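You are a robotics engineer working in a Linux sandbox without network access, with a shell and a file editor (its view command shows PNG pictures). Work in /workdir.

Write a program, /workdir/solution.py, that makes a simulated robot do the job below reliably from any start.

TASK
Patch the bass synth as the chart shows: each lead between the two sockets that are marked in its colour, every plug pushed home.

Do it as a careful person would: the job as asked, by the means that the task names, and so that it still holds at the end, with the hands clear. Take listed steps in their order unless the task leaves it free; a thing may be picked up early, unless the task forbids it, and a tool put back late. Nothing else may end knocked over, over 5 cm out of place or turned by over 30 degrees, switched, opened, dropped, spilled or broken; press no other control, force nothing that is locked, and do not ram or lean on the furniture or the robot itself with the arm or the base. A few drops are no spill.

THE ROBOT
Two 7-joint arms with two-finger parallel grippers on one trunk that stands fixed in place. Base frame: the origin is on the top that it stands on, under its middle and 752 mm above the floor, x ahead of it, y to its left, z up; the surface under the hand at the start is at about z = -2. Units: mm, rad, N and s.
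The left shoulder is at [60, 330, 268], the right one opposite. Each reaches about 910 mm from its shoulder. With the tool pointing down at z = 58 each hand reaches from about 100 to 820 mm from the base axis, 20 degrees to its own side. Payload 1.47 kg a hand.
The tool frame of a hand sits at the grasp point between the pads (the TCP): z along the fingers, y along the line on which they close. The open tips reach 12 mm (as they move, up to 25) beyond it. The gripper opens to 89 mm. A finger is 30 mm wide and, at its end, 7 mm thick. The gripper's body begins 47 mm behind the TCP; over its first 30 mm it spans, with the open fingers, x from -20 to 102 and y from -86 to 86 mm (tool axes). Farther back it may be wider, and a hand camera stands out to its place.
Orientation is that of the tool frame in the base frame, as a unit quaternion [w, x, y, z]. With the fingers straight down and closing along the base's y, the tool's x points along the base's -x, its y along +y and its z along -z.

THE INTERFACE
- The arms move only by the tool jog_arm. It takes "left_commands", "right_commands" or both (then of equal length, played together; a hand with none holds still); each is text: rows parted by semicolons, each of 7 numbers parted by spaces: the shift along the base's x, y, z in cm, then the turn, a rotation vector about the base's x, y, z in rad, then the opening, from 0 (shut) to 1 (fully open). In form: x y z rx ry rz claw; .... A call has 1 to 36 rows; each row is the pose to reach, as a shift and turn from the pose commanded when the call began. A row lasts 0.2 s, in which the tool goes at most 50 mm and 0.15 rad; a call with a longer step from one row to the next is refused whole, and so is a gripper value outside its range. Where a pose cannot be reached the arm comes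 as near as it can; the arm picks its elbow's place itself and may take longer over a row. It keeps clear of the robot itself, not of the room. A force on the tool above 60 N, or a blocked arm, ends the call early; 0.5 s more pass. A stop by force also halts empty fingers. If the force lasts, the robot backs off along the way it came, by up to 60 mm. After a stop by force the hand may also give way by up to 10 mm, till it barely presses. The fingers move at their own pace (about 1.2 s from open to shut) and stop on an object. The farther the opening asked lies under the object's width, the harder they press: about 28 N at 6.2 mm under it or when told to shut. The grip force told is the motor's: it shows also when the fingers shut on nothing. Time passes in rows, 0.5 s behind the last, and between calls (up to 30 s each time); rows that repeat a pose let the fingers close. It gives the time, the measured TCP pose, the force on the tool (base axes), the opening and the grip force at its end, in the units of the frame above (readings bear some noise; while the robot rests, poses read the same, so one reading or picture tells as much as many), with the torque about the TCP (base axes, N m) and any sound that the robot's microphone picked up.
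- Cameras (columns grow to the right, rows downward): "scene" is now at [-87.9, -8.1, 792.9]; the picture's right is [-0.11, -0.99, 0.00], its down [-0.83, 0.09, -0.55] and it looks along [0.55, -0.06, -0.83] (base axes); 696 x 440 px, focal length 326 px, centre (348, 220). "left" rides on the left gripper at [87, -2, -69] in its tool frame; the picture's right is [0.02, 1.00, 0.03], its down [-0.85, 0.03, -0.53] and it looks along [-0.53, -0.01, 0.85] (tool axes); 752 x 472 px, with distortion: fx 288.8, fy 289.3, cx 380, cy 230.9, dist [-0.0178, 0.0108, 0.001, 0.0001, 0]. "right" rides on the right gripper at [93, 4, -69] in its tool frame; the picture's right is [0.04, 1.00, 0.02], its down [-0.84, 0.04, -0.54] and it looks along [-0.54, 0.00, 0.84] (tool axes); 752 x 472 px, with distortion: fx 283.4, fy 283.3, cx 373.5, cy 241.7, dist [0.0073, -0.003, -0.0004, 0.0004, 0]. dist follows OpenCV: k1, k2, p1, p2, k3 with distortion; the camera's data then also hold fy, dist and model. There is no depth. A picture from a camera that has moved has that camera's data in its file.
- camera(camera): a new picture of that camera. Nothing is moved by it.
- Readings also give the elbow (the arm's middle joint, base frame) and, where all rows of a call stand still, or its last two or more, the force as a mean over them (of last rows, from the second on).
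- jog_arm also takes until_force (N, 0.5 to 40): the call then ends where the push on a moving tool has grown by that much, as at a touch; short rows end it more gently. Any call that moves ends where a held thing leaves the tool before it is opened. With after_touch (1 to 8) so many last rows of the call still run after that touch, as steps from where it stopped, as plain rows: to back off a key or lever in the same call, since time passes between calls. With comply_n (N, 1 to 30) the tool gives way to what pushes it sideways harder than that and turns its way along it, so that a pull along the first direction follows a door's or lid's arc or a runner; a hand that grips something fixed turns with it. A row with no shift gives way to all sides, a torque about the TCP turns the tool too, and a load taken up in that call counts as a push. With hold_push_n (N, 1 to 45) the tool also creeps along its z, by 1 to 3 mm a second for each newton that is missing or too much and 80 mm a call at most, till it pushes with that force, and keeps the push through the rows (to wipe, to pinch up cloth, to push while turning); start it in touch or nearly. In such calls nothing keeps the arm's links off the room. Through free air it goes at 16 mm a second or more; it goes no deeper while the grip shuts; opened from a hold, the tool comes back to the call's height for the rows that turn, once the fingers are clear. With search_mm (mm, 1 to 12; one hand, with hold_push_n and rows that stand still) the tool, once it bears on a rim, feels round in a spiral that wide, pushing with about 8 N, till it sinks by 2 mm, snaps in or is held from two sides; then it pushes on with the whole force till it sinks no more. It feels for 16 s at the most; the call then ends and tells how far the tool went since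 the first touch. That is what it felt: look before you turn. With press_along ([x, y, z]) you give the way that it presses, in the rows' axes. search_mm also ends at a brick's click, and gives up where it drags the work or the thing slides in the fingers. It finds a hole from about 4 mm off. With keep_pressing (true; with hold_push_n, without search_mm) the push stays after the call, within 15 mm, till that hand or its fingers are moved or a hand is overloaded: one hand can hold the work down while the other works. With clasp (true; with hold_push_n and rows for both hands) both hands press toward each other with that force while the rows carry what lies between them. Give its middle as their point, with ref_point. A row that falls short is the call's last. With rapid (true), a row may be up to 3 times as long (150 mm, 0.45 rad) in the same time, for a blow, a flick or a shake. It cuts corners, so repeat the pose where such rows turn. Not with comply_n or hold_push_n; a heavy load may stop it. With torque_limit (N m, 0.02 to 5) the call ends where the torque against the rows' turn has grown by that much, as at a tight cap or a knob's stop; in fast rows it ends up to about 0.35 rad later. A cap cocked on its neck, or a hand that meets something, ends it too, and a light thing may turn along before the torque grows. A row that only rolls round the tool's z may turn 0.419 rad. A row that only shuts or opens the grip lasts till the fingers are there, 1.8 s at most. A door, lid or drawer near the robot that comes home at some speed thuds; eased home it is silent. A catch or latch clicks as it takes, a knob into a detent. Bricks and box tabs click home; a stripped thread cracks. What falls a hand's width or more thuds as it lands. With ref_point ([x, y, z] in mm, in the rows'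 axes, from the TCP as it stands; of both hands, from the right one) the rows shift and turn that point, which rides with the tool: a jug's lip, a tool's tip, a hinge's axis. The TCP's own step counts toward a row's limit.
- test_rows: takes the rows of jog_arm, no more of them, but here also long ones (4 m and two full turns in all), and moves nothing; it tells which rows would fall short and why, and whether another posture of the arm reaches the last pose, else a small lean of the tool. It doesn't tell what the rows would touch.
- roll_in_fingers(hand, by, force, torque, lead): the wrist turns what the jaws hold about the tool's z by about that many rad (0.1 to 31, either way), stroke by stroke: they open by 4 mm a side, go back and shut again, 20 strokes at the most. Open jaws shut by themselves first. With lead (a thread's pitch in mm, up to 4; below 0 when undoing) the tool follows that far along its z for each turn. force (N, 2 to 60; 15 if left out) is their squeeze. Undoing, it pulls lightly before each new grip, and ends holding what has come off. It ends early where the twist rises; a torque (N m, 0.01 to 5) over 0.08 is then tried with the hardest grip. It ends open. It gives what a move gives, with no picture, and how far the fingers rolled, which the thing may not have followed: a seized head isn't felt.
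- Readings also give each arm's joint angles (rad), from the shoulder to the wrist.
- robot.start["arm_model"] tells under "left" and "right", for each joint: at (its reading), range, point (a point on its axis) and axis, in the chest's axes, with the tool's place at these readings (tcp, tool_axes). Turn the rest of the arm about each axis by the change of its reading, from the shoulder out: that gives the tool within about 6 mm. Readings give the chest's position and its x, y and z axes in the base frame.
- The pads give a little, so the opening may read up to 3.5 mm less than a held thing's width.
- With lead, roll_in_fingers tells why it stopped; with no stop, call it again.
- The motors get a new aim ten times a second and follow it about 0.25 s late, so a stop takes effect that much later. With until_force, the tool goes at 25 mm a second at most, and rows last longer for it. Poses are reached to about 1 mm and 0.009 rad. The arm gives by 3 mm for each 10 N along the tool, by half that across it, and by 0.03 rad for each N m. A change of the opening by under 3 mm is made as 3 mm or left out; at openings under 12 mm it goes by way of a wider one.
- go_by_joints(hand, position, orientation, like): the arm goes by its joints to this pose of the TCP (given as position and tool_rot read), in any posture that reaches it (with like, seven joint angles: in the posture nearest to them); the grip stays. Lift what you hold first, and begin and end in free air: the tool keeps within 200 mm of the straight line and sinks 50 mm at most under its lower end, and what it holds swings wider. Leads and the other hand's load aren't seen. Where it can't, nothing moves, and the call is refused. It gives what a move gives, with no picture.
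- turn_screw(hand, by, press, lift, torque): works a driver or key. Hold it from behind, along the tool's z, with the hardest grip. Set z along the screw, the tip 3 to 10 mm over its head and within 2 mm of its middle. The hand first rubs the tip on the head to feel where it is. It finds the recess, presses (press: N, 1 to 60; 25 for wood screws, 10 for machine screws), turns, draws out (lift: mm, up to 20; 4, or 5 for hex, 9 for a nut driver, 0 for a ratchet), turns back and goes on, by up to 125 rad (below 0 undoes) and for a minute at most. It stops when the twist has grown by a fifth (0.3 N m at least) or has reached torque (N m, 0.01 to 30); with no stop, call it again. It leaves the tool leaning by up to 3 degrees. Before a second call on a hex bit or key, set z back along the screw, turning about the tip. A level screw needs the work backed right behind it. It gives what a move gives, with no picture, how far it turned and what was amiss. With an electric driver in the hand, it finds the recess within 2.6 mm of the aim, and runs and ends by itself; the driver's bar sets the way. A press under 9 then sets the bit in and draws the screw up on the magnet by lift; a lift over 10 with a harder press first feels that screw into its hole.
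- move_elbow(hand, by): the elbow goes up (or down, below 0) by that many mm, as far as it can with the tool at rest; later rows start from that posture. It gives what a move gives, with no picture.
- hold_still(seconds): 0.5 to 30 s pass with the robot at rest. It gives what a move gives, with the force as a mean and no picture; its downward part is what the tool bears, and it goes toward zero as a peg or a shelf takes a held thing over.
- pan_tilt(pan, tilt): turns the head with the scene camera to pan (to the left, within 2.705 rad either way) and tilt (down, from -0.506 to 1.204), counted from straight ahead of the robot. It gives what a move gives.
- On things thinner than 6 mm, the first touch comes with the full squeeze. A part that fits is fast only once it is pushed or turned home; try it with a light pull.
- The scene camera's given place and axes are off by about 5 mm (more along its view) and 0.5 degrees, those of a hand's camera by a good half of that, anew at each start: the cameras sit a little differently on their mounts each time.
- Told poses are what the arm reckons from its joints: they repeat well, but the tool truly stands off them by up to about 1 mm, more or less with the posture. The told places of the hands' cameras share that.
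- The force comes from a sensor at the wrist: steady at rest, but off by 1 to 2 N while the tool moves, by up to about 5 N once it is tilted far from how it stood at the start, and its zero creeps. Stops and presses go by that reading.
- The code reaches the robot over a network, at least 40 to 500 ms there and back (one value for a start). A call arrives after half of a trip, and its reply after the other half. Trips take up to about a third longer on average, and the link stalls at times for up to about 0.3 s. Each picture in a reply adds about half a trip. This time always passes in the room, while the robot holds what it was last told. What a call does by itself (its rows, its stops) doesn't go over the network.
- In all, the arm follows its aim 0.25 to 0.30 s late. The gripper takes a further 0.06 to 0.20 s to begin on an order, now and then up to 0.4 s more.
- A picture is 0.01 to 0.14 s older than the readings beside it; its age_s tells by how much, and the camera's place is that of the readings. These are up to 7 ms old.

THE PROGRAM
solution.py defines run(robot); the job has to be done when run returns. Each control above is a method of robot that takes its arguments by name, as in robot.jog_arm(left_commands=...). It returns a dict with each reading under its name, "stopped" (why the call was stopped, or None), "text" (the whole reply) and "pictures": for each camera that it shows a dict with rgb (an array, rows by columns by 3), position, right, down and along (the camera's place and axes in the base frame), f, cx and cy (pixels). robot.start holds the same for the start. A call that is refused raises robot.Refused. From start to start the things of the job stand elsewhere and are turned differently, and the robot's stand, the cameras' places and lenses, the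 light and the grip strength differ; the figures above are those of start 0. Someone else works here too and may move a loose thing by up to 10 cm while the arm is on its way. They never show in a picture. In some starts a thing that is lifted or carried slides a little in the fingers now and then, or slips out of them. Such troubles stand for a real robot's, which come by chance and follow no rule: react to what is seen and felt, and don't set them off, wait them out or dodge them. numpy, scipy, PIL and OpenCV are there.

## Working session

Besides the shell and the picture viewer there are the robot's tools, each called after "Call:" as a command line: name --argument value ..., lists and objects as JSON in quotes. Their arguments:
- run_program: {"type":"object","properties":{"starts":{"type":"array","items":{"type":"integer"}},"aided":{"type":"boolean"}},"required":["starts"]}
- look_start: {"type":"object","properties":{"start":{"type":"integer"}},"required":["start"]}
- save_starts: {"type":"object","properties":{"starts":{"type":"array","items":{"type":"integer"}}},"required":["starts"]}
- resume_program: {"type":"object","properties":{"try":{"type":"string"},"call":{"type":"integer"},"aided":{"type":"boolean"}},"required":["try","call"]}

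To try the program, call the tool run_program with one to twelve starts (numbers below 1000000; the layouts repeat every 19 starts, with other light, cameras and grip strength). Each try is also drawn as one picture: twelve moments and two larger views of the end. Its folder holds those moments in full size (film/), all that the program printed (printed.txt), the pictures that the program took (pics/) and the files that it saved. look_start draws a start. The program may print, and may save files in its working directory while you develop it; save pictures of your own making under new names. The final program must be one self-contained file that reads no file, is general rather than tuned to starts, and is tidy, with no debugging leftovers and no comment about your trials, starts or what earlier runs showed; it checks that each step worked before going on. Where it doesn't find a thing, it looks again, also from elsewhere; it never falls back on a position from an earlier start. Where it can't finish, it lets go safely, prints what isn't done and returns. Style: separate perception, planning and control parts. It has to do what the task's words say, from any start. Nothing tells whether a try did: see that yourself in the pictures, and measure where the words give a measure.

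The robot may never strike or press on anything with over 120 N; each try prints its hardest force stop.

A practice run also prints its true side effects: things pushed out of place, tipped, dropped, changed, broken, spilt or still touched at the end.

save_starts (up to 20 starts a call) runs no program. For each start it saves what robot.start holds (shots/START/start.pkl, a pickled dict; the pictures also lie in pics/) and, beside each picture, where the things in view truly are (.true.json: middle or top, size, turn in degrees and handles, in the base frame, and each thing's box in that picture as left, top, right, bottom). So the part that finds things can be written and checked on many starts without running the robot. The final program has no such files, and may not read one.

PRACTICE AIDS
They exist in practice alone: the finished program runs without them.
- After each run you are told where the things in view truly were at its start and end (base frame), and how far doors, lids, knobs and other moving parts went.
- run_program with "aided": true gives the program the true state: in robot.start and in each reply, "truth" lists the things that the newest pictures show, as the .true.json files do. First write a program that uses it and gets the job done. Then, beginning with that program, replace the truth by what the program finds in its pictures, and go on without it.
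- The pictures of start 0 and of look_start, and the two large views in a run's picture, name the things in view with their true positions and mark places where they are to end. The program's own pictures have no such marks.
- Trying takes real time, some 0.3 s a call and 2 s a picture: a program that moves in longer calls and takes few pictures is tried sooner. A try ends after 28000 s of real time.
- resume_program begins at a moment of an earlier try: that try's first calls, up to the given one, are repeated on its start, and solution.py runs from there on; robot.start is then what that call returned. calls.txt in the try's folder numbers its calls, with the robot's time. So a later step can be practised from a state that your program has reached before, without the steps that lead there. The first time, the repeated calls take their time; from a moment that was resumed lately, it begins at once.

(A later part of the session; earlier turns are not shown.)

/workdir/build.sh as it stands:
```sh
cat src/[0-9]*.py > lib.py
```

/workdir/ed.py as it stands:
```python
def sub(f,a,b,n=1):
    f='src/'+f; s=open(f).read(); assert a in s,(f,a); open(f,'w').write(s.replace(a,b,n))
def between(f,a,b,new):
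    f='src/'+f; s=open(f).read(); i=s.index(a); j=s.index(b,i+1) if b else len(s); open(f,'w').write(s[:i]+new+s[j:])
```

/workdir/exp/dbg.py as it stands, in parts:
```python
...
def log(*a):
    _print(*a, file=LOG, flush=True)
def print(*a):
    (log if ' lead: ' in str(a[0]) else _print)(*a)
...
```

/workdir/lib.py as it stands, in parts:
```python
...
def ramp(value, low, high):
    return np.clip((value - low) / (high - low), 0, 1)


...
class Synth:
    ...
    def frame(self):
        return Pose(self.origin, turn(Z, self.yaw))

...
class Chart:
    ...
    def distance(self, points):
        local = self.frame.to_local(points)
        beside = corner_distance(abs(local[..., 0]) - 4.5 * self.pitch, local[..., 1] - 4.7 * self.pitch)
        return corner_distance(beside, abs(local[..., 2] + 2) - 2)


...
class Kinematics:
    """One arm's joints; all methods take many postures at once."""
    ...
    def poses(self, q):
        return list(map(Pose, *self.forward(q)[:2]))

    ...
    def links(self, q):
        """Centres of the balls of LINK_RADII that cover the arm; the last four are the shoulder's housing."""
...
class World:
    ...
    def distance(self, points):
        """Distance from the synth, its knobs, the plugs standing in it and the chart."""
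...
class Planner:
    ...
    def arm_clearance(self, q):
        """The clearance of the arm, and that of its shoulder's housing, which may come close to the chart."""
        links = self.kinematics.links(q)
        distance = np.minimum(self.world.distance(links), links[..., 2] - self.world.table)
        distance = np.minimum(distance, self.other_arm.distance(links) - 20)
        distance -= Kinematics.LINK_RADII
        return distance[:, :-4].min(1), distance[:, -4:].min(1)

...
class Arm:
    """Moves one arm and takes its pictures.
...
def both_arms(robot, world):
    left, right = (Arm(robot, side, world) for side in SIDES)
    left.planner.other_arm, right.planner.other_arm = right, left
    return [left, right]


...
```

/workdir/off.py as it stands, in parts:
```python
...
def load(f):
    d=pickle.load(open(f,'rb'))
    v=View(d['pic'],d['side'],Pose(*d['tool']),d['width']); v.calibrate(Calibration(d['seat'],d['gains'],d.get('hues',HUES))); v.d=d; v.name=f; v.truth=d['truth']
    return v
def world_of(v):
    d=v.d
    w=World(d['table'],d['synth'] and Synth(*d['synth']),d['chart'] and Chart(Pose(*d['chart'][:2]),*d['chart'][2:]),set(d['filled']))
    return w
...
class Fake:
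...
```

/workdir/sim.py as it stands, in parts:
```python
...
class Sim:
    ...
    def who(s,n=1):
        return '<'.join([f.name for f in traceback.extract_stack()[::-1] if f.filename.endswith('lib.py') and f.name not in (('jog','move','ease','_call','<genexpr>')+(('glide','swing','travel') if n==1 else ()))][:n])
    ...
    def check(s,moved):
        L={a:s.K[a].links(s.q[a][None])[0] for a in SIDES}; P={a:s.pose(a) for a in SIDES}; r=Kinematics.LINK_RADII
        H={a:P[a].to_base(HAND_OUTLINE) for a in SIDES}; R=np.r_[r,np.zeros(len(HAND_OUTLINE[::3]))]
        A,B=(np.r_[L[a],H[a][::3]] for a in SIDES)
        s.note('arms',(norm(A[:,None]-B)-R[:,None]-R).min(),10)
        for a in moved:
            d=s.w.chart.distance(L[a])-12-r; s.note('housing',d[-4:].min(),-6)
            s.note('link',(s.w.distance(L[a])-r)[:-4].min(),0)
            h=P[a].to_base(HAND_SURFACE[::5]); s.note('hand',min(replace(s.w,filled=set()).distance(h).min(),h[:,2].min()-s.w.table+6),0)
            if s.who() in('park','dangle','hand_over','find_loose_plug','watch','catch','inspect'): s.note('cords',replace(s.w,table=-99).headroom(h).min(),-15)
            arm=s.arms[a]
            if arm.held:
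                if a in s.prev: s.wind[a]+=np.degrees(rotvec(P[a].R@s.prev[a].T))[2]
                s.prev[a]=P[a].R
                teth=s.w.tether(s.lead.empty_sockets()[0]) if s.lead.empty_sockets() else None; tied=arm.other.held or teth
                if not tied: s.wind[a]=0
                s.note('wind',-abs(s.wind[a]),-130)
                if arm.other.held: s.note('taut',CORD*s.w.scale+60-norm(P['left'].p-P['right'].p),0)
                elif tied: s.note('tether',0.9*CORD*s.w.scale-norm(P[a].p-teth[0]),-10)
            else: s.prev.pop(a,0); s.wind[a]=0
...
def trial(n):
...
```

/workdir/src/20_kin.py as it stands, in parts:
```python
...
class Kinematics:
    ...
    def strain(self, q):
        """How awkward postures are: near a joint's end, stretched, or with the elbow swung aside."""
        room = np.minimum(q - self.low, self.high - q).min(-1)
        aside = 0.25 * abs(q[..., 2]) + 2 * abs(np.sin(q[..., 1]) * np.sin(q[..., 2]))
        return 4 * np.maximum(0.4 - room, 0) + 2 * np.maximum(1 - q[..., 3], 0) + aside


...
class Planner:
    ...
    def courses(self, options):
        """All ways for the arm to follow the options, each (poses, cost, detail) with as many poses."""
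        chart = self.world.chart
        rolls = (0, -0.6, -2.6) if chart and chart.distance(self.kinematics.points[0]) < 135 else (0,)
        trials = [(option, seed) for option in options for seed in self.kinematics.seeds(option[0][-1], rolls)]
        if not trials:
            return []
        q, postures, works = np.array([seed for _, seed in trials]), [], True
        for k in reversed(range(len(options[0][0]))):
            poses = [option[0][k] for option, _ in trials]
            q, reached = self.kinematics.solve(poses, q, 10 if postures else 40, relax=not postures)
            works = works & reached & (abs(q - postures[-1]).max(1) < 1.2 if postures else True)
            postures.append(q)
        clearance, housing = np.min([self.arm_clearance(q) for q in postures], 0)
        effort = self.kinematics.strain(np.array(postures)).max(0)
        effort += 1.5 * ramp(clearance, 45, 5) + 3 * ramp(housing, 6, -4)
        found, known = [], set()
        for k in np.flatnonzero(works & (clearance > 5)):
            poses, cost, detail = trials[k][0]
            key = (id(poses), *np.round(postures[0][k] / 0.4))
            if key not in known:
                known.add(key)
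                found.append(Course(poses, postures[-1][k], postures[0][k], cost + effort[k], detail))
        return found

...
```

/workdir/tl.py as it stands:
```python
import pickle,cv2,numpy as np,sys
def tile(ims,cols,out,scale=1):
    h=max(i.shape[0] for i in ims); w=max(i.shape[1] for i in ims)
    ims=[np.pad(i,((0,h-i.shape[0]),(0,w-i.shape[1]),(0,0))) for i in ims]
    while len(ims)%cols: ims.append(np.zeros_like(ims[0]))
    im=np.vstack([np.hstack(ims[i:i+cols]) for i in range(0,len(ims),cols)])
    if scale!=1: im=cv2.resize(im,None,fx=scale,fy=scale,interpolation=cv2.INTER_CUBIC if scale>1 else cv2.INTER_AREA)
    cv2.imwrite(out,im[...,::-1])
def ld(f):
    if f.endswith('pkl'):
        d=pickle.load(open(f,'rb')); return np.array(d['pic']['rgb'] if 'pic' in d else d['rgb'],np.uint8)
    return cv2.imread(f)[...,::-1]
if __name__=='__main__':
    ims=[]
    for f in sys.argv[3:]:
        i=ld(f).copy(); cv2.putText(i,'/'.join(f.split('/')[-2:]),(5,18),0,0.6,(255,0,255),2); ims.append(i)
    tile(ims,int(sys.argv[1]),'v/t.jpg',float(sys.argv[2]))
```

```bash
cd /workdir && ls runs/018_start391 | grep -v pkl | head -20; sed -n 1,40p runs/018_start391/log.txt | cut -c1-200 | grep -v pic; grep -il "touch\|contact\|upper" runs/018_start391/*.txt runs/018_start391/*.json 2>/dev/null; grep -i "upper" runs/018_start3{91,88}/*.txt | cut -c1-500 | head
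```

```text
calls.txt
film
film.png
log.txt
pics
printed.txt
solution.py
v0168_after_scene.png
v0275_after_scene.png
v0389_after_scene.png
v0505_after_scene.png
v0624_after_scene.png
v0771_after_scene.png
#1 1.9 l swing<travel<park [319.8, 280.4, 339.8] F [-0.2, -0.2, -0.3] w 88.8 q [ 0.2 -0.7 -0.   2.3 -0.   1.5 -1.9] dq 0.03  
   > travel = Course(cost -0.9 None q [ 0.2 -0.7  0.   2.3  0.   1.5 -1.9] z [ 0.  0. -1.])
#2 4.0 r swing<travel<view_chart [372.2, -191.9, 339.4] F [-0.1, -0.1, 0.2] w 88.8 q [ 0.7 -0.1 -0.3  1.8 -0.   1.9 -2.6] dq 0.01  
#3 5.8 r swing<travel<view_chart [411.6, -74.5, 196.9] F [-0.2, 0.0, 0.5] w 88.8 q [ 0.3  0.7  0.1  1.4  0.4  2.  -2.7] dq 0.05  
   > travel = Course(cost 0.1 None q [ 0.3  0.7  0.   1.4  0.4  2.  -2.7] z [-0.8  0.1 -0.5])
#5 8.0 r swing<travel<view_chart [406.4, -142.5, 212.8] F [-0.2, -0.1, 0.5] w 88.8 q [ 0.2  0.4 -0.   1.7  0.5  1.9 -2.6] dq 0.01  
   > travel = Course(cost 0.0 None q [ 0.2  0.4  0.   1.7  0.5  1.9 -2.6] z [-0.8  0.4 -0.5])
#7 11.0 l swing<travel<park [319.9, 480.4, 339.4] F [0.1, 0.0, 0.1] w 88.8 q [-0.5 -0.6 -0.   2.3 -0.   1.5 -1.6] dq 0.03  
   > travel = Course(cost -1.6 None q [-0.5 -0.6  0.   2.3  0.   1.5 -1.6] z [ 0.  0. -1.])
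#8 12.9 r swing<travel<view_panel [527.4, -231.8, 144.1] F [-0.5, 0.0, 0.2] w 88.8 q [-0.   0.4 -0.   1.8  0.5  1.4 -2.5] dq 0.01  
   > travel = Course(cost 0.0 None q [-0.   0.4  0.   1.8  0.5  1.4 -2.5] z [-0.4  0.4 -0.8])
#10 15.1 r swing<travel<view_panel [479.8, -157.4, 178.2] F [-0.1, 0.0, 0.2] w 88.8 q [ 0.4 -0.1 -0.   2.3 -0.1  0.7 -2.6] dq 0.00  
   > travel = Course(cost 1.0 None q [ 0.4 -0.1 -0.   2.3 -0.1  0.7 -2.7] z [ 0.2  0.  -1. ])
#12 21.6 r swing<travel<view_panel [461.0, -204.7, 284.4] F [0.0, -0.3, 0.3] w 88.8 q [ 0.2 -0.2  0.   2.2  0.2  1.2  1.8] dq 0.01  
   > travel = Course(cost 0.0 None q [ 0.2 -0.2 -0.   2.2  0.2  1.2  1.8] z [ 0.   0.2 -1. ])
#14 23.9 r swing<travel<view_panel [449.3, -67.2, 161.1] F [0.3, -0.1, -0.2] w 88.8 q [ 0.8  0.3  0.   1.9 -0.4  1.3  2.4] dq 0.01  
   > travel = Course(cost 0.0 None q [ 0.8  0.3 -0.   1.9 -0.4  1.3  2.4] z [ 0.1 -0.5 -0.9])
#16 26.3 r swing<travel<view_panel [357.9, -119.1, 258.5] F [-0.5, 0.0, 0.6] w 88.8 q [ 0.9 -0.5  0.   2.6 -0.6  1.   1.5] dq 0.01  
   > travel = Course(cost 0.0 None q [ 0.9 -0.5  0.   2.5 -0.6  1.   1.5] z [ 0.5 -0.2 -0.9])
#18 28.8 r swing<travel<park [393.4, -332.3, 294.9] F [-0.4, -0.2, 0.6] w 88.8 q [ 0.2 -0.6  0.   2.4 -0.3  1.2  1.5] dq 0.01  
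#19 30.6 r swing<travel<park [319.5, -480.2, 339.7] F [-0.1, -0.4, 0.2] w 88.8 q [-0.5 -0.6  0.   2.3  0.   1.5  1.6] dq 0.01  ['the right upper arm leant on something, up to 5 N']
   > travel = Course(cost -1.6 None q [-0.5 -0.6  0.   2.3  0.   1.5  1.6] z [ 0.  0. -1.])
#20 32.5 l swing<travel<view_panel [530.2, 257.9, 291.1] F [0.2, -0.2, 0.2] w 88.8 q [-0.1  0.   0.1  1.8  0.3  1.4 -1.8] dq 0.07  
#21 34.3 l swing<travel<view_panel [526.0, -85.0, 143.3] F [0.1, 0.2, 0.2] w 88.8 q [ 0.5  0.7  0.   1.4  0.6  1.3 -2. ] dq 0.02  
   > travel = Course(cost 0.0 None q [ 0.5  0.7  0.   1.4  0.6  1.3 -2. ] z [-0.4 -0.4 -0.8])
#23 36.6 l swing<travel<view_panel [480.0, -161.0, 179.2] F [0.6, 0.3, 0.1] w 88.8 q [ 0.9  0.5  0.   1.5 -0.1  1.  -2.4] dq 0.02  
   > travel = Course(cost 0.0 None q [ 0.9  0.5  0.   1.5 -0.1  1.  -2.4] z [ 0.2 -0.  -1. ])
#25 43.5 l swing<travel<view_panel [461.5, -110.3, 284.6] F [0.3, -0.1, -0.3] w 88.8 q [ 0.8  0.3 -0.   1.6  0.2  1.1  2.4] dq 0.03  
   > travel = Course(cost 0.0 None q [ 0.8  0.3 -0.   1.6  0.1  1.1  2.4] z [ 0.  -0.2 -1. ])
#27 45.7 l swing<travel<view_panel [421.5, -209.6, 178.3] F [0.3, -0.2, 0.3] w 88.8 q [ 1.1  0.8  0.   1.  -0.3  1.5  2. ] dq 0.01  
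runs/018_start391/log.txt
runs/018_start391/log.txt:#19 30.6 r swing<travel<park [319.5, -480.2, 339.7] F [-0.1, -0.4, 0.2] w 88.8 q [-0.5 -0.6  0.   2.3  0.   1.5  1.6] dq 0.01  ['the right upper arm leant on something, up to 5 N']
runs/018_start388/log.txt:#481 954.1 l press<sink<insert [449.8, 190.8, 105.1] F [-3.9, 0.9, 8.1] w 13.3 M [0.06, -0.06, 0.0]   ['the left upper arm leant on something, up to 5 N']
```

```bash
cd /workdir && seq 0 18 | NEED=5 NOBUILD=1 xargs -P 2 -n 10 python3 sim2.py | sort -k2,2n -k1,1n | tr -d "'{},"
```

```text
0 0 ok 23c rc: 5 rp: 5 lp: 5
1 1 ok 23c lc: 5 lp: 5 rp: 5 s:housing=-1@view_chart
2 2 ok 24c lc: 5 lp: 5 rp: 5
3 3 ok 23c rc: 5 rp: 5 lp: 5 s:link=4@view_chart
4 4 ok 23c lc: 5 lp: 5 rp: 5
5 5 ok 23c rc: 5 rp: 5 lp: 5
6 6 ok 22c lc: 5 lp: 5 rp: 5
7 7 ok 23c rc: 5 rp: 5 lp: 5
8 8 ok 22c lc: 5 lp: 5 rp: 5 s:housing=-6@view_chart
9 9 ok 23c rc: 5 rp: 5 lp: 5
10 10 ok 23c lc: 5 lp: 5 rp: 5
11 11 ok 23c rc: 5 rp: 5 lp: 5
12 12 ok 23c lc: 5 lp: 5 rp: 5
13 13 ok 23c rc: 5 rp: 5 lp: 5
14 14 ok 23c lc: 5 lp: 5 rp: 5
15 15 ok 23c lc: 5 lp: 5 rp: 5
16 16 ok 23c rc: 5 rp: 5 lp: 5 s:housing=-4@view_chart
17 17 ok 23c lc: 5 lp: 5 rp: 5
18 18 ok 23c lc: 5 lp: 5 rp: 5
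```

```bash
cd /workdir && cat > t29.py <<'E'
from off import *
import re
for d in sorted(glob.glob('runs/018_*'))+sorted(glob.glob('runs/017_*')):
    fs=[f for f in sorted(glob.glob(d+'/v*.pkl')) if 'view_' not in f]
    if not fs: continue
    n=int(d.split('start')[1]); w=world_of(load(fs[0])); arms={a.side[0]:a for a in both_arms(Fake(n%19),w)}
    rows=[]; last={}
    for l in open(d+'/log.txt'):
        m=re.match(r'#(\d+) \S+ (\w) (\S+) .* q \[([^\]]*)\]',l)
        if m:
            q=np.array(m[4].split(),float); a=arms[m[2]]
            qs=np.linspace(last.get(m[2],q),q,6); last[m[2]]=q
            L=a.kinematics.links(qs); c=(w.distance(L)-Kinematics.LINK_RADII)
            rows.append((round(c[:,-4:].min(),1),round(c[-1,-4:].min(),1),round(c[:,:-4].min(),1),m[1],m[2],m[3].split('<')[-1],'LEANT' if 'leant' in l else ''))
    print(n,n%19,w.chart.frame.p,round(w.chart.pitch,1),w.chart.frame.R[:,2].round(2).tolist(),*[' '.join(map(str,r))+';' for r in sorted(rows)[:3]+[r for r in rows if r[-1]]])
E
python3 t29.py; grep -h "leant\|struck\|bump" runs/*/log.txt | cut -c1-220 | head -20
```

```text
381 1 [242.2  39.5  71.4] 47.0 [0.87, 0.1, 0.49] 6.4 6.4 55.4 2 l view_chart ; 6.4 13.0 55.4 4 l view_chart ; 9.0 9.0 90.3 667 l park ;
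386 6 [219.1  33.4  75. ] 47.0 [0.86, 0.03, 0.5] 5.8 5.8 139.9 390 l find_loose_plug ; 5.8 5.8 139.9 507 l find_loose_plug ; 5.8 13.0 139.9 393 l pick_up ;
387 7 [273.8  -8.8  80.5] 47.0 [0.87, -0.06, 0.5] 18.1 18.1 82.1 667 r find_loose_plug ; 18.1 26.1 82.1 670 r pick_up ; 25.8 27.1 111.8 671 r pick_up ;
388 8 [240.7  39.2  81.6] 46.6 [0.85, 0.11, 0.51] 3.2 3.2 66.8 4 l view_chart ; 3.2 3.2 102.3 12 l view_panel ; 3.2 3.2 108.5 279 l park ;
389 9 [237.7  -9.9  75.2] 47.3 [0.87, -0.13, 0.47] 5.8 5.8 113.4 41 r pick_up ; 5.8 6.2 116.0 680 r travel ; 5.8 8.1 109.1 21 r park ;
391 11 [229.3  -1.7  71.3] 47.4 [0.88, -0.02, 0.48] 8.3 8.3 123.5 783 l park ; 8.3 8.3 123.9 127 l park ; 8.3 8.3 123.9 277 l park ; 9.5 10.1 114.8 19 r park LEANT;
392 12 [260.8 -36.6  72.3] 47.2 [0.88, -0.02, 0.48] 14.6 14.6 70.2 37 r pick_up ; 14.6 43.2 70.2 48 r travel ; 15.6 15.6 122.2 771 r park ;
393 13 [284.8 -19.5  79.2] 47.4 [0.86, 0.17, 0.48] 42.7 42.7 56.0 39 r pick_up ; 42.7 113.2 56.0 50 r travel ; 56.1 56.1 101.2 21 l view_panel ;
398 18 [247.1  -0.   74. ] 47.1 [0.87, -0.12, 0.49] 21.5 23.5 119.8 567 r park ; 21.6 22.8 119.8 20 r view_panel ; 21.6 23.5 119.8 383 r park ;
191 1 [242.3  39.9  72.6] 47.0 [0.88, 0.1, 0.47] 5.2 5.2 87.6 760 l park ; 5.2 5.2 105.6 640 l park ; 5.2 5.2 130.6 116 l park ;
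192 2 [290.6 -26.8  77.2] 47.0 [0.87, -0.01, 0.49] 37.6 37.6 155.1 8 r park ; 37.6 59.8 55.1 20 r view_panel ; 59.8 88.8 55.1 22 r view_panel ;
196 6 [223.1  28.5  75.6] 46.7 [0.86, 0.03, 0.51] 3.9 3.9 102.5 673 l park ; 3.9 3.9 103.2 653 l inspect ; 3.9 3.9 123.0 651 l inspect ;
198 8 [239.2  38.6  77.6] 47.2 [0.87, 0.11, 0.49] -18.2 -18.2 94.0 893 l pick_up ; -18.2 13.4 100.0 894 l pick_up ; -16.2 17.5 100.1 1059 l reach_round ;
199 9 [239.3  -8.8  77.7] 46.9 [0.86, -0.1, 0.51] 9.9 9.9 112.0 34 r pick_up ; 9.9 12.6 110.3 1052 r park ; 9.9 12.6 110.3 542 r park ;
202 12 [260.2 -36.   73.4] 47.1 [0.86, -0.02, 0.51] 9.3 9.3 68.9 785 r park ; 9.3 9.3 144.2 632 r find_loose_plug ; 9.3 134.5 132.3 635 r pick_up ;
203 13 [283.3 -19.8  76.7] 47.6 [0.84, 0.16, 0.51] 40.3 40.3 64.0 34 r pick_up ; 40.3 64.4 64.0 127 r park ; 50.8 50.8 95.2 248 r pick_up ;
204 14 [238.8 -27.8  83.4] 46.5 [0.86, -0.08, 0.51] 4.3 4.3 56.6 18 r view_panel ; 4.3 41.5 55.0 20 r view_panel ; 5.7 5.7 129.3 6 r park ;
205 15 [257.  -41.6  71.2] 47.5 [0.88, 0.06, 0.48] 0.0 0.1 118.2 956 r park ; 0.1 13.7 119.0 957 r park ; 1.0 2.6 48.9 955 r park ;
206 16 [233.1 -26.2  70.4] 47.3 [0.85, -0.1, 0.52] -10.3 -10.3 59.5 269 r pick_up ; -10.3 -10.3 59.5 611 r pick_up ; -10.3 -10.3 111.1 263 r find_loose_plug ;
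207 17 [264.8 -11.2  77.2] 47.2 [0.88, 0.02, 0.48] 18.8 18.8 44.8 20 r view_panel ; 18.8 66.9 44.8 22 r view_panel ; 23.3 23.3 60.6 659 r pick_up ;
208 18 [248.    0.1  76.1] 46.9 [0.86, -0.11, 0.5] 23.5 25.4 120.6 341 r park ; 23.5 25.4 120.6 899 r park ; 23.6 25.4 87.5 1009 r park ;
#16 25.1 l swing<travel<park<run [299.3, 560.0, 330.0] F [-0.1, -0.3, 0.0] w 88.8 q [-0.8 -0.5 -0.   2.2 -0.   1.4  1.6] dq 0.01  ['the left upper arm leant on something, up to 5 N']
#531 1211.6 r swing<travel<find_loose_plug [95.6, -134.2, 241.8] F [0.8, 1.6, 1.6] w 88.7 q [ 1.7 -1.   0.1  2.8 -0.3  1.5  1.8] dq 0.08  ['the left upper arm leant on something, up to 5 N']
#41 83.0 r pick_up [411.5, -394.8, 17.3] F [-0.1, -0.1, -0.5] w 28.1  {'until_force': 3} ['the right upper arm leant on something, up to 13 N', 'stopped in row 17 (right hand): FORCE']
#42 84.1 r pick_up [410.7, -395.2, 17.5] F [-0.3, -0.1, -0.5] w 28.1   ['the right upper arm leant on something, up to 16 N']
#43 85.7 r grip<close_on<pick_up [410.9, -395.0, 18.6] F [-0.3, 0.1, -0.3] w 13.3   ['the right upper arm leant on something, up to 11 N']
#44 92.3 r pick_up [411.1, -395.2, 161.8] F [-0.1, 0.0, -0.9] w 13.3  {'until_force': 4} ['the right upper arm leant on something, up to 18 N']
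#643 1360.5 l glide<travel<stand [454.5, 276.4, 68.3] F [0.8, 0.0, 0.5] w 13.3 q [ 1.3  1.2 -1.6  2.3  1.4  1.8  1.6]   ['the left upper arm leant on something, up to 63 N', 'hardest press of base, trunk or arm so far: 6
#644 1364.4 l glide<travel [470.4, 261.9, 196.9] F [0.4, -0.4, 0.1] w 14.0 q [ 1.1  1.1 -1.7  2.   1.2  2.1  2. ]   ['the left upper arm leant on something, up to 53 N', 'hardest press of base, trunk or arm so far: 63 N'
#711 1526.7 r set_down<after [446.2, 363.3, 55.8] F [-0.1, 0.9, -1.3] w 13.6  {'until_force': 3} ['the right wrist leant on something, up to 32 N', 'hardest press of base, trunk or arm so far: 63 N', 'stops so far: 6']
#712 1527.9 r grip<let_go<set_down [446.9, 363.0, 57.2] F [0.1, 0.9, -1.1] w 22.0   ['the right wrist leant on something, up to 25 N', 'hardest press of base, trunk or arm so far: 63 N', 'stops so far: 6']
#713 1535.2 r set_down<after [427.1, 366.5, 207.6] F [0.2, 0.7, -1.3] w 22.0  {'until_force': 4} ['the right wrist leant on something, up to 24 N', 'hardest press of base, trunk or arm so far: 63 N', 'stops so far: 6']
#445 1011.4 l hand_back [425.5, 46.0, 733.6] F [0.3, 1.4, -0.7] w 14.4 M [0.13, -0.09, 0.04]  {'until_force': 4.0} ['the right wrist leant on something, up to 5 N', 'stopped in row 9 (left hand): FORCE']
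#458 1034.7 l empty_hands [424.6, 45.2, 727.6] F [-0.4, -0.2, 4.8] w 14.4  {'until_force': 4.0} ['left hand out of reach, approached as far as the arm can: row 1 (row 1: the arm would meet the other arm; short by 22.0 mm
#462 1037.9 l grip<let_go<empty_hands [424.6, 45.2, 727.4] F [-0.5, 0.6, 0.4] w 22.4   ['the right forearm leant on something, up to 5 N']
#718 1687.1 l glide [457.7, 552.5, 329.1] F [-0.5, -0.4, -1.2] w 13.2  {'until_force': 4.0} ['the left upper arm leant on something, up to 7 N']
#719 1701.5 l set_down [457.6, 402.8, 30.4] F [-0.1, 0.2, -0.8] w 13.2  {'until_force': 4.0} ['the left upper arm leant on something, up to 34 N', 'hardest press of base, trunk or arm so far: 34 N']
#720 1702.7 l grip<let_go<set_down [458.0, 402.6, 29.9] F [-0.1, 0.1, -0.7] w 21.2   ['the left upper arm leant on something, up to 34 N', 'hardest press of base, trunk or arm so far: 34 N']
#721 1706.0 l set_down [457.3, 402.4, 88.7] F [-0.1, 0.0, -1.1] w 21.2  {'until_force': 4.0} ['the left upper arm leant on something, up to 33 N', 'hardest press of base, trunk or arm so far: 34 N']
#348 809.9 r glide [550.8, -123.1, 153.6] F [-0.3, 0.0, -0.9] w 14.8  {'until_force': 4.0} ['the right upper arm leant on something, up to 14 N']
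#349 815.3 r glide [519.0, -169.3, 108.6] F [-0.8, -0.1, -0.5] w 14.8 M [0.09, -0.02, 0.0]  {'until_force': 4.0} ['the right upper arm leant on something, up to 13 N', 'stopped in row 4 (right hand): FORCE']
```

View /workdir/runs/018_start391/v0168_after_scene.png

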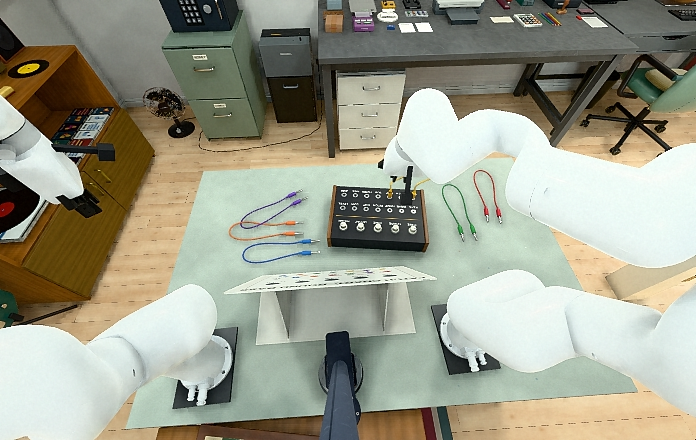

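```bash
cd /workdir && cat simall.sh; sed -i "s/s.note('housing',d\[-4:\].min(),-6)/s.note('housing',d[-4:].min(),float(os.environ.get('H',-6)))/" sim.py; time (echo 1 6 8 9 11 14 16 20 27 35 46 54 | H=8 NOBUILD=1 xargs -P 2 -n 3 python3 sim.py | sort -n)
```

```text
# simall.sh from to
sh build.sh; export NOBUILD=1
python3 sim.py $(seq $1 2 $2) > v/s1.txt 2>&1 & python3 sim.py $(seq $(($1+1)) 2 $2) > v/s2.txt 2>&1; wait
sort -n v/s1.txt v/s2.txt | sed 's/the right arm found no way/R-noway/g; s/the left arm found no way/L-noway/g' | cut -c1-${3:-330}
1 OK 325c 1118s cpu11 114MB :housing=8@park y:housing=8@hand_over p:housing=8@grip g:housing=8@park o:housing=2@rise b:housing=-2@rise r:housing=8@park end:housing=8@park
6 OK 320c 1141s cpu15 114MB :housing=7@park y:housing=7@hand_over p:housing=5@find_loose_plug g:housing=7@park o:housing=-1@insert b:housing=-3@insert r:housing=7@park end:housing=5@inspect
8 OK 316c 1121s cpu14 119MB :housing=7@park y:housing=7@hand_over p:housing=1@next_step g:housing=7@park o:housing=-14@insert b:housing=5@bring_over r:housing=7@park end:housing=7@grip
9 OK 318c 1112s cpu11 109MB r:housing=8@find_loose_plug
11 OK 328c 1135s cpu15 124MB
14 OK 313c 1093s cpu13 124MB :housing=8@park y:housing=8@find_loose_plug p:housing=8@park g:housing=8@grip o:housing=8@park b:housing=8@grip r:housing=8@grip end:housing=8@park
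16 OK 337c 1168s cpu31 122MB y:housing=7@pick_up p:housing=-9@rise g:housing=-0@insert r:housing=-10@find_loose_plug r:setdown=-1@set_down
20 OK 323c 1118s cpu12 122MB :housing=8@park y:housing=8@hand_over p:housing=8@grip g:housing=8@park o:housing=2@rise b:housing=-2@rise r:housing=7@park end:housing=8@park
27 OK 320c 1122s cpu17 124MB :housing=7@park y:housing=6@pick_up p:housing=-1@back_out g:housing=7@park o:housing=-14@insert b:housing=-6@bring_over r:housing=7@park end:housing=7@grip
35 OK 342c 1165s cpu51 120MB y:housing=5@rise p:housing=-10@rise r:housing=-10@set_down r:setdown=-1@set_down
46 OK 320c 1122s cpu14 120MB :housing=7@park y:housing=7@hand_over p:housing=7@grip g:housing=7@park o:housing=-11@insert b:housing=3@bring_over b:arms=2@rise r:housing=7@park end:housing=7@grip
54 OK 341c 1174s cpu34 125MB y:housing=1@rise p:housing=-9@rise g:housing=2@bring_over r:housing=-10@set_down r:setdown=-1@set_down end:housing=4@park [red:the left arm found no way@hand_over]x1
real	2m19.503s
user	3m57.931s
sys	0m0.475s
```

```bash
cd /workdir && cat > e.py <<'E'
from ed import *
sub('20_kin.py','''1.5 * ramp(clearance, 45, 5) + 3 * ramp(housing, 6, -4)''','''1.5 * ramp(clearance, 45, 5) + np.interp(housing, [-20, -4, 6, 20], [8, 3.6, 0.6, 0])''')
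sub('20_kin.py','''rolls = (0, -0.6, -2.6) if''','''rolls = (0, -0.6, -1.1, -2.6) if''')
E
python3 e.py; sh build.sh; time (echo 1 6 8 9 11 14 16 20 27 35 46 54 | H=8 NOBUILD=1 xargs -P 2 -n 3 python3 sim.py | sort -n)
```

```text
1 OK 325c 1118s cpu13 115MB b:housing=5@rise
6 OK 325c 1146s cpu13 116MB b:housing=4@bring_over
8 OK 313c 1118s cpu13 129MB p:housing=-8@back_out o:housing=-18@insert b:housing=1@bring_over
9 OK 315c 1106s cpu12 112MB
11 OK 316c 1115s cpu16 120MB
14 OK 313c 1094s cpu14 120MB
16 OK 344c 1183s cpu30 127MB y:housing=-7@rise p:housing=-3@park g:housing=-0@insert r:housing=-10@find_loose_plug r:setdown=-1@set_down
20 OK 325c 1121s cpu12 127MB o:housing=3@rise b:housing=2@rise
27 OK 313c 1109s cpu15 129MB y:housing=6@pick_up o:housing=-7@insert b:housing=-6@bring_over
35 OK 318c 1112s cpu30 123MB y:housing=5@rise p:housing=-10@rise r:housing=-10@pick_up
46 OK 320c 1122s cpu13 126MB p:housing=0@back_out o:housing=-2@insert b:housing=3@bring_over b:arms=2@rise
54 OK 342c 1175s cpu33 135MB y:housing=3@insert p:housing=-9@rise g:housing=2@bring_over r:housing=-10@set_down r:setdown=-1@set_down [red:the left arm found no way@hand_over]x1
real	1m59.688s
user	3m34.112s
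sys	0m0.611s
```

```bash
cd /workdir && cat > dg5.py <<'E'
from sim import *
import sim
_t=Arm.travel
def travel(a,courses,*x,**k):
    c=_t(a,courses,*x,**k)
    h=lambda c:a.planner.arm_clearance(np.array([c.first,c.last]))[1].round()
    if min(h(c))<1:
        print(sim.S.tag,a.side,sim.S.who(2),'chosen',h(c),round(c.cost,1),c.last,c.poses[-1].p,c.detail if isinstance(c.detail,float) else '')
        for o in sorted([o for o in courses if min(h(o))>min(h(c))+4],key=lambda o:o.cost)[:3]: print('     alt',h(o),round(o.cost,1),o.last,o.detail if isinstance(o.detail,float) else '')
    return c
Arm.travel=travel
trial(int(sys.argv[1]))
E
NOBUILD=1 python3 dg5.py 8 & NOBUILD=1 python3 dg5.py 16 > v/o16.txt; wait; cat v/o16.txt
```

```text
8 OK 313c 1118s cpu14 130MB p:housing=-8@back_out o:housing=-18@insert
16 OK 344c 1183s cpu34 136MB y:housing=-7@rise r:housing=-10@find_loose_plug r:setdown=-1@set_down
```

```bash
cd /workdir && sed -i 's/if min(h(c))<1:/if min(h(c))<float(os.environ.get("HH",1)):/' dg5.py; HH=12 V=1 NOBUILD=1 python3 dg5.py 8 | grep -A3 "^   o\|^o " | grep -v "^--" | grep "^   o\|^o \|alt" | cut -c1-190 | grep -v "^   o [a-z_<]* r [^l]*$" | head -60
```

```text
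   o grip<find_loose_plug<next_step<patch l [320. 480. 340.] [ 0.4 -0.8 -0.6  2.2 -0.4  1.6 -2.2] 
   o swing<travel<find_loose_plug<next_step l [413. 478. 242.] [ 0.3 -0.7 -0.7  2.6 -0.4  0.8 -0.1] 
   o swing<travel<find_loose_plug<next_step l [353. 388. 242.] [ 0.4 -1.1 -0.5  2.8 -0.6  1.1  0.3] 
   o grip<pick_up<next_step<patch l [353. 388. 242.] [ 0.4 -1.1 -0.5  2.8 -0.6  1.1  0.3] 
   o swing<travel<pick_up<next_step l [339. 334. 167.] [ 0.9 -0.8 -1.2  2.6 -0.2  1.2 -0.7] 
   o swing<travel<pick_up<next_step l [349. 348. 126.] [ 1.3 -0.6 -1.9  2.4  0.2  1.3 -1.6] 
   o swing<travel<pick_up<next_step l [410. 435. 150.] [ 1.8 -0.3 -2.5  2.2  0.6  1.5 -2.5] 
   o pick_up<next_step<patch l [410. 435.  70.] [ 1.8 -0.5 -2.6  2.2  0.5  1.3 -2.6] 
   o grip<pick_up<next_step<patch l [410. 435.  70.] [ 1.8 -0.5 -2.6  2.2  0.5  1.3 -2.6] 
   o pick_up<next_step<patch l [410. 435.  40.] [ 1.9 -0.6 -2.6  2.2  0.5  1.2 -2.6] 
   o pick_up<next_step<patch l [410. 435.  20.] [ 1.9 -0.7 -2.6  2.2  0.5  1.2 -2.6] 
   o grip<pinch<close_on<pick_up l [410. 435.  20.] [ 1.9 -0.7 -2.6  2.2  0.5  1.2 -2.6] 
   o pick_up<next_step<patch l [410. 435. 150.] [ 1.8 -0.3 -2.5  2.2  0.6  1.4 -2.5] 
   o glide<travel<dangle<hand_over l [505. 467. 391.] [ 1.7 -0.2 -2.5  1.8  1.   1.8 -2. ] 
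   o swing<glide<travel<dangle l [505. 467. 391.] [ 1.2 -0.4 -1.8  1.8  0.7  1.6 -1.8] 
   o glide<travel<dangle<hand_over l [410. 435. 699.] [ 0.5 -0.4 -1.1  1.4  1.   1.8 -1.3] 
   o dangle<hand_over<next_step<patch l [501. -16. 699.] [ 0.3 -0.2  0.2  1.6  0.9  0.7 -0.9] 
   o glide<travel<bring_over<insert l [637. 146. 579.] [ 0.2 -0.1 -0.1  1.7  1.1  0.8 -1.3] 
   o glide<travel<bring_over<insert l [614. 326. 507.] [ 0.  -0.1 -0.4  1.8  1.2  1.2 -1.6] r [454. 223. 257.] [ 1.   0.5  0.1  1.4 -0.7  1.1 -1.7] 
   o insert<next_step<patch l [674. 324. 371.] [ 0.   0.2 -0.3  1.9  1.4  1.2 -1.9] r [514. 221. 122.] [ 1.   0.8  0.1  1.4 -0.8  0.8 -1.6] 
   o glide<travel<bring_over<insert l [658. 174. 359.] [ 0.2  0.  -0.2  2.   1.6  0.8 -1.9] 
   o swing<glide<travel<bring_over l [658. 174. 359.] [ 0.6  0.1 -0.6  2.   1.6  0.8 -1.9] 
   o glide<travel<bring_over<insert l [534. 151. 309.] [ 0.7 -0.2 -0.5  2.3  0.9  0.8 -2.1] 
   o glide<travel<bring_over<insert l [441. 169. 273.] [ 0.6 -0.5 -0.3  2.5  0.3  0.7 -2.4] 
   o glide<travel<bring_over<insert l [394. 201. 259.] [ 0.5 -0.8 -0.   2.8 -0.3  0.7 -2.7] 
o left bring_over<insert chosen [38.  8.] 0.9 [ 0.2 -0.1  0.   2.7 -1.4  0.  -1.7] [453.8 192.2  99.1] 171.89602420539933
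     alt [35. 15.] 0.7 [ 0.3 -0.1  0.   2.7 -1.3  0.2 -1.6] 183.89602420539933
     alt [32. 45.] 0.8 [ 0.7  0.1  0.   2.5  2.  -0.3  1.7] 177.89602420539933
     alt [35. 19.] 0.8 [ 0.3 -0.1  0.   2.7 -1.2  0.3 -1.5] 189.89602420539933
   o insert<next_step<patch l [454. 192. 124.] [ 0.  -0.2  0.2  2.8 -0.7  0.  -2.3] 
   o insert<next_step<patch l [454. 192. 116.] [-0.1 -0.2  0.3  2.8 -0.8 -0.  -2.2] 
   o insert<next_step<patch l [454. 192. 100.] [-0.4 -0.1  0.5  2.7 -1.3 -0.  -1.8] 
   o insert<next_step<patch l [454. 192. 100.] [-0.4 -0.1  0.5  2.7 -1.3 -0.  -1.8] 
   o grip<let_go<insert<next_step l [454. 192. 100.] [-0.4 -0.1  0.5  2.7 -1.3 -0.  -1.8] 
   o next_step<patch l [459. 192.  91.] [ 0.  -0.1  0.3  2.7 -0.3  0.2 -2.7] 
   o back_out<next_step<patch l [439. 194.  99.] [ 0.1 -0.1  0.3  2.8 -0.2  0.2 -2.8] 
   o rise<back_out<next_step<patch l [378. 203. 268.] [ 0.2 -0.8  0.2  2.7  0.   0.9 -2.9] 
```

```bash
cd /workdir && cat > e.py <<'E'
from ed import *
between('20_kin.py','    def strain','def joint_distance','''    def strain(self, q):
        """How awkward postures are: near a joint's end, with elbow or wrist straight, or the elbow swung aside."""
        room = np.minimum(q - self.low, self.high - q).min(-1)
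        straight = 2 * np.maximum(1 - q[..., 3], 0) + 3 * np.maximum(0.3 - abs(q[..., 5]), 0)
        aside = 0.25 * abs(q[..., 2]) + 2 * abs(np.sin(q[..., 1]) * np.sin(q[..., 2]))
        return 4 * np.maximum(0.4 - room, 0) + straight + aside


''')
E
python3 e.py; time (H=0 sh simall.sh 0 37 260)
```

```text
0 OK 324c 1119s cpu12 111MB
1 OK 326c 1119s cpu13 115MB
2 OK 352c 1180s cpu13 111MB y:setdown=-1@set_down r:setdown=-1@set_down
3 OK 331c 1131s cpu15 116MB
4 OK 338c 1183s cpu16 126MB y:hand=-1@pick_up y:setdown=-1@set_down
5 OK 332c 1143s cpu12 116MB
6 OK 325c 1147s cpu14 126MB
7 OK 325c 1148s cpu13 117MB
8 OK 314c 1119s cpu13 128MB p:housing=-8@back_out o:housing=-2@bring_over
9 OK 315c 1106s cpu12 124MB
10 OK 329c 1130s cpu13 128MB
11 OK 317c 1116s cpu16 132MB
12 OK 325c 1145s cpu15 128MB
13 OK 319c 1078s cpu12 132MB
14 OK 314c 1095s cpu14 128MB
15 OK 324c 1094s cpu14 132MB
16 OK 344c 1183s cpu32 146MB g:housing=-0@insert r:housing=-10@find_loose_plug r:setdown=-1@set_down
17 OK 343c 1181s cpu12 132MB y:setdown=-1@set_down
18 OK 326c 1131s cpu13 146MB
19 OK 322c 1108s cpu11 132MB
20 OK 325c 1121s cpu13 146MB
21 OK 352c 1189s cpu13 132MB y:setdown=-1@set_down r:setdown=-1@set_down
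22 OK 327c 1129s cpu15 146MB
23 OK 354c 1250s cpu17 132MB y:hand=-1@pick_up y:setdown=-1@set_down g:setdown=-1@set_down
24 OK 346c 1200s cpu13 146MB y:setdown=-1@set_down
25 OK 333c 1185s cpu15 132MB y:setdown=-1@set_down
26 OK 331c 1157s cpu13 146MB
27 OK 313c 1109s cpu15 151MB o:housing=-6@insert b:housing=-6@bring_over
28 OK 320c 1114s cpu13 146MB
29 OK 328c 1130s cpu14 151MB
30 OK 339c 1168s cpu21 156MB r:setdown=-1@set_down
31 OK 338c 1192s cpu16 151MB y:setdown=-1@set_down
32 OK 321c 1086s cpu14 156MB
33 OK 334c 1153s cpu15 151MB g:setdown=-1@set_down
34 OK 328c 1109s cpu14 156MB
35 OK 318c 1112s cpu32 151MB p:housing=-10@rise r:housing=-10@pick_up
36 OK 328c 1133s cpu12 156MB
37 OK 323c 1128s cpu12 151MB
real	4m42.542s
user	9m17.362s
sys	0m0.753s
```

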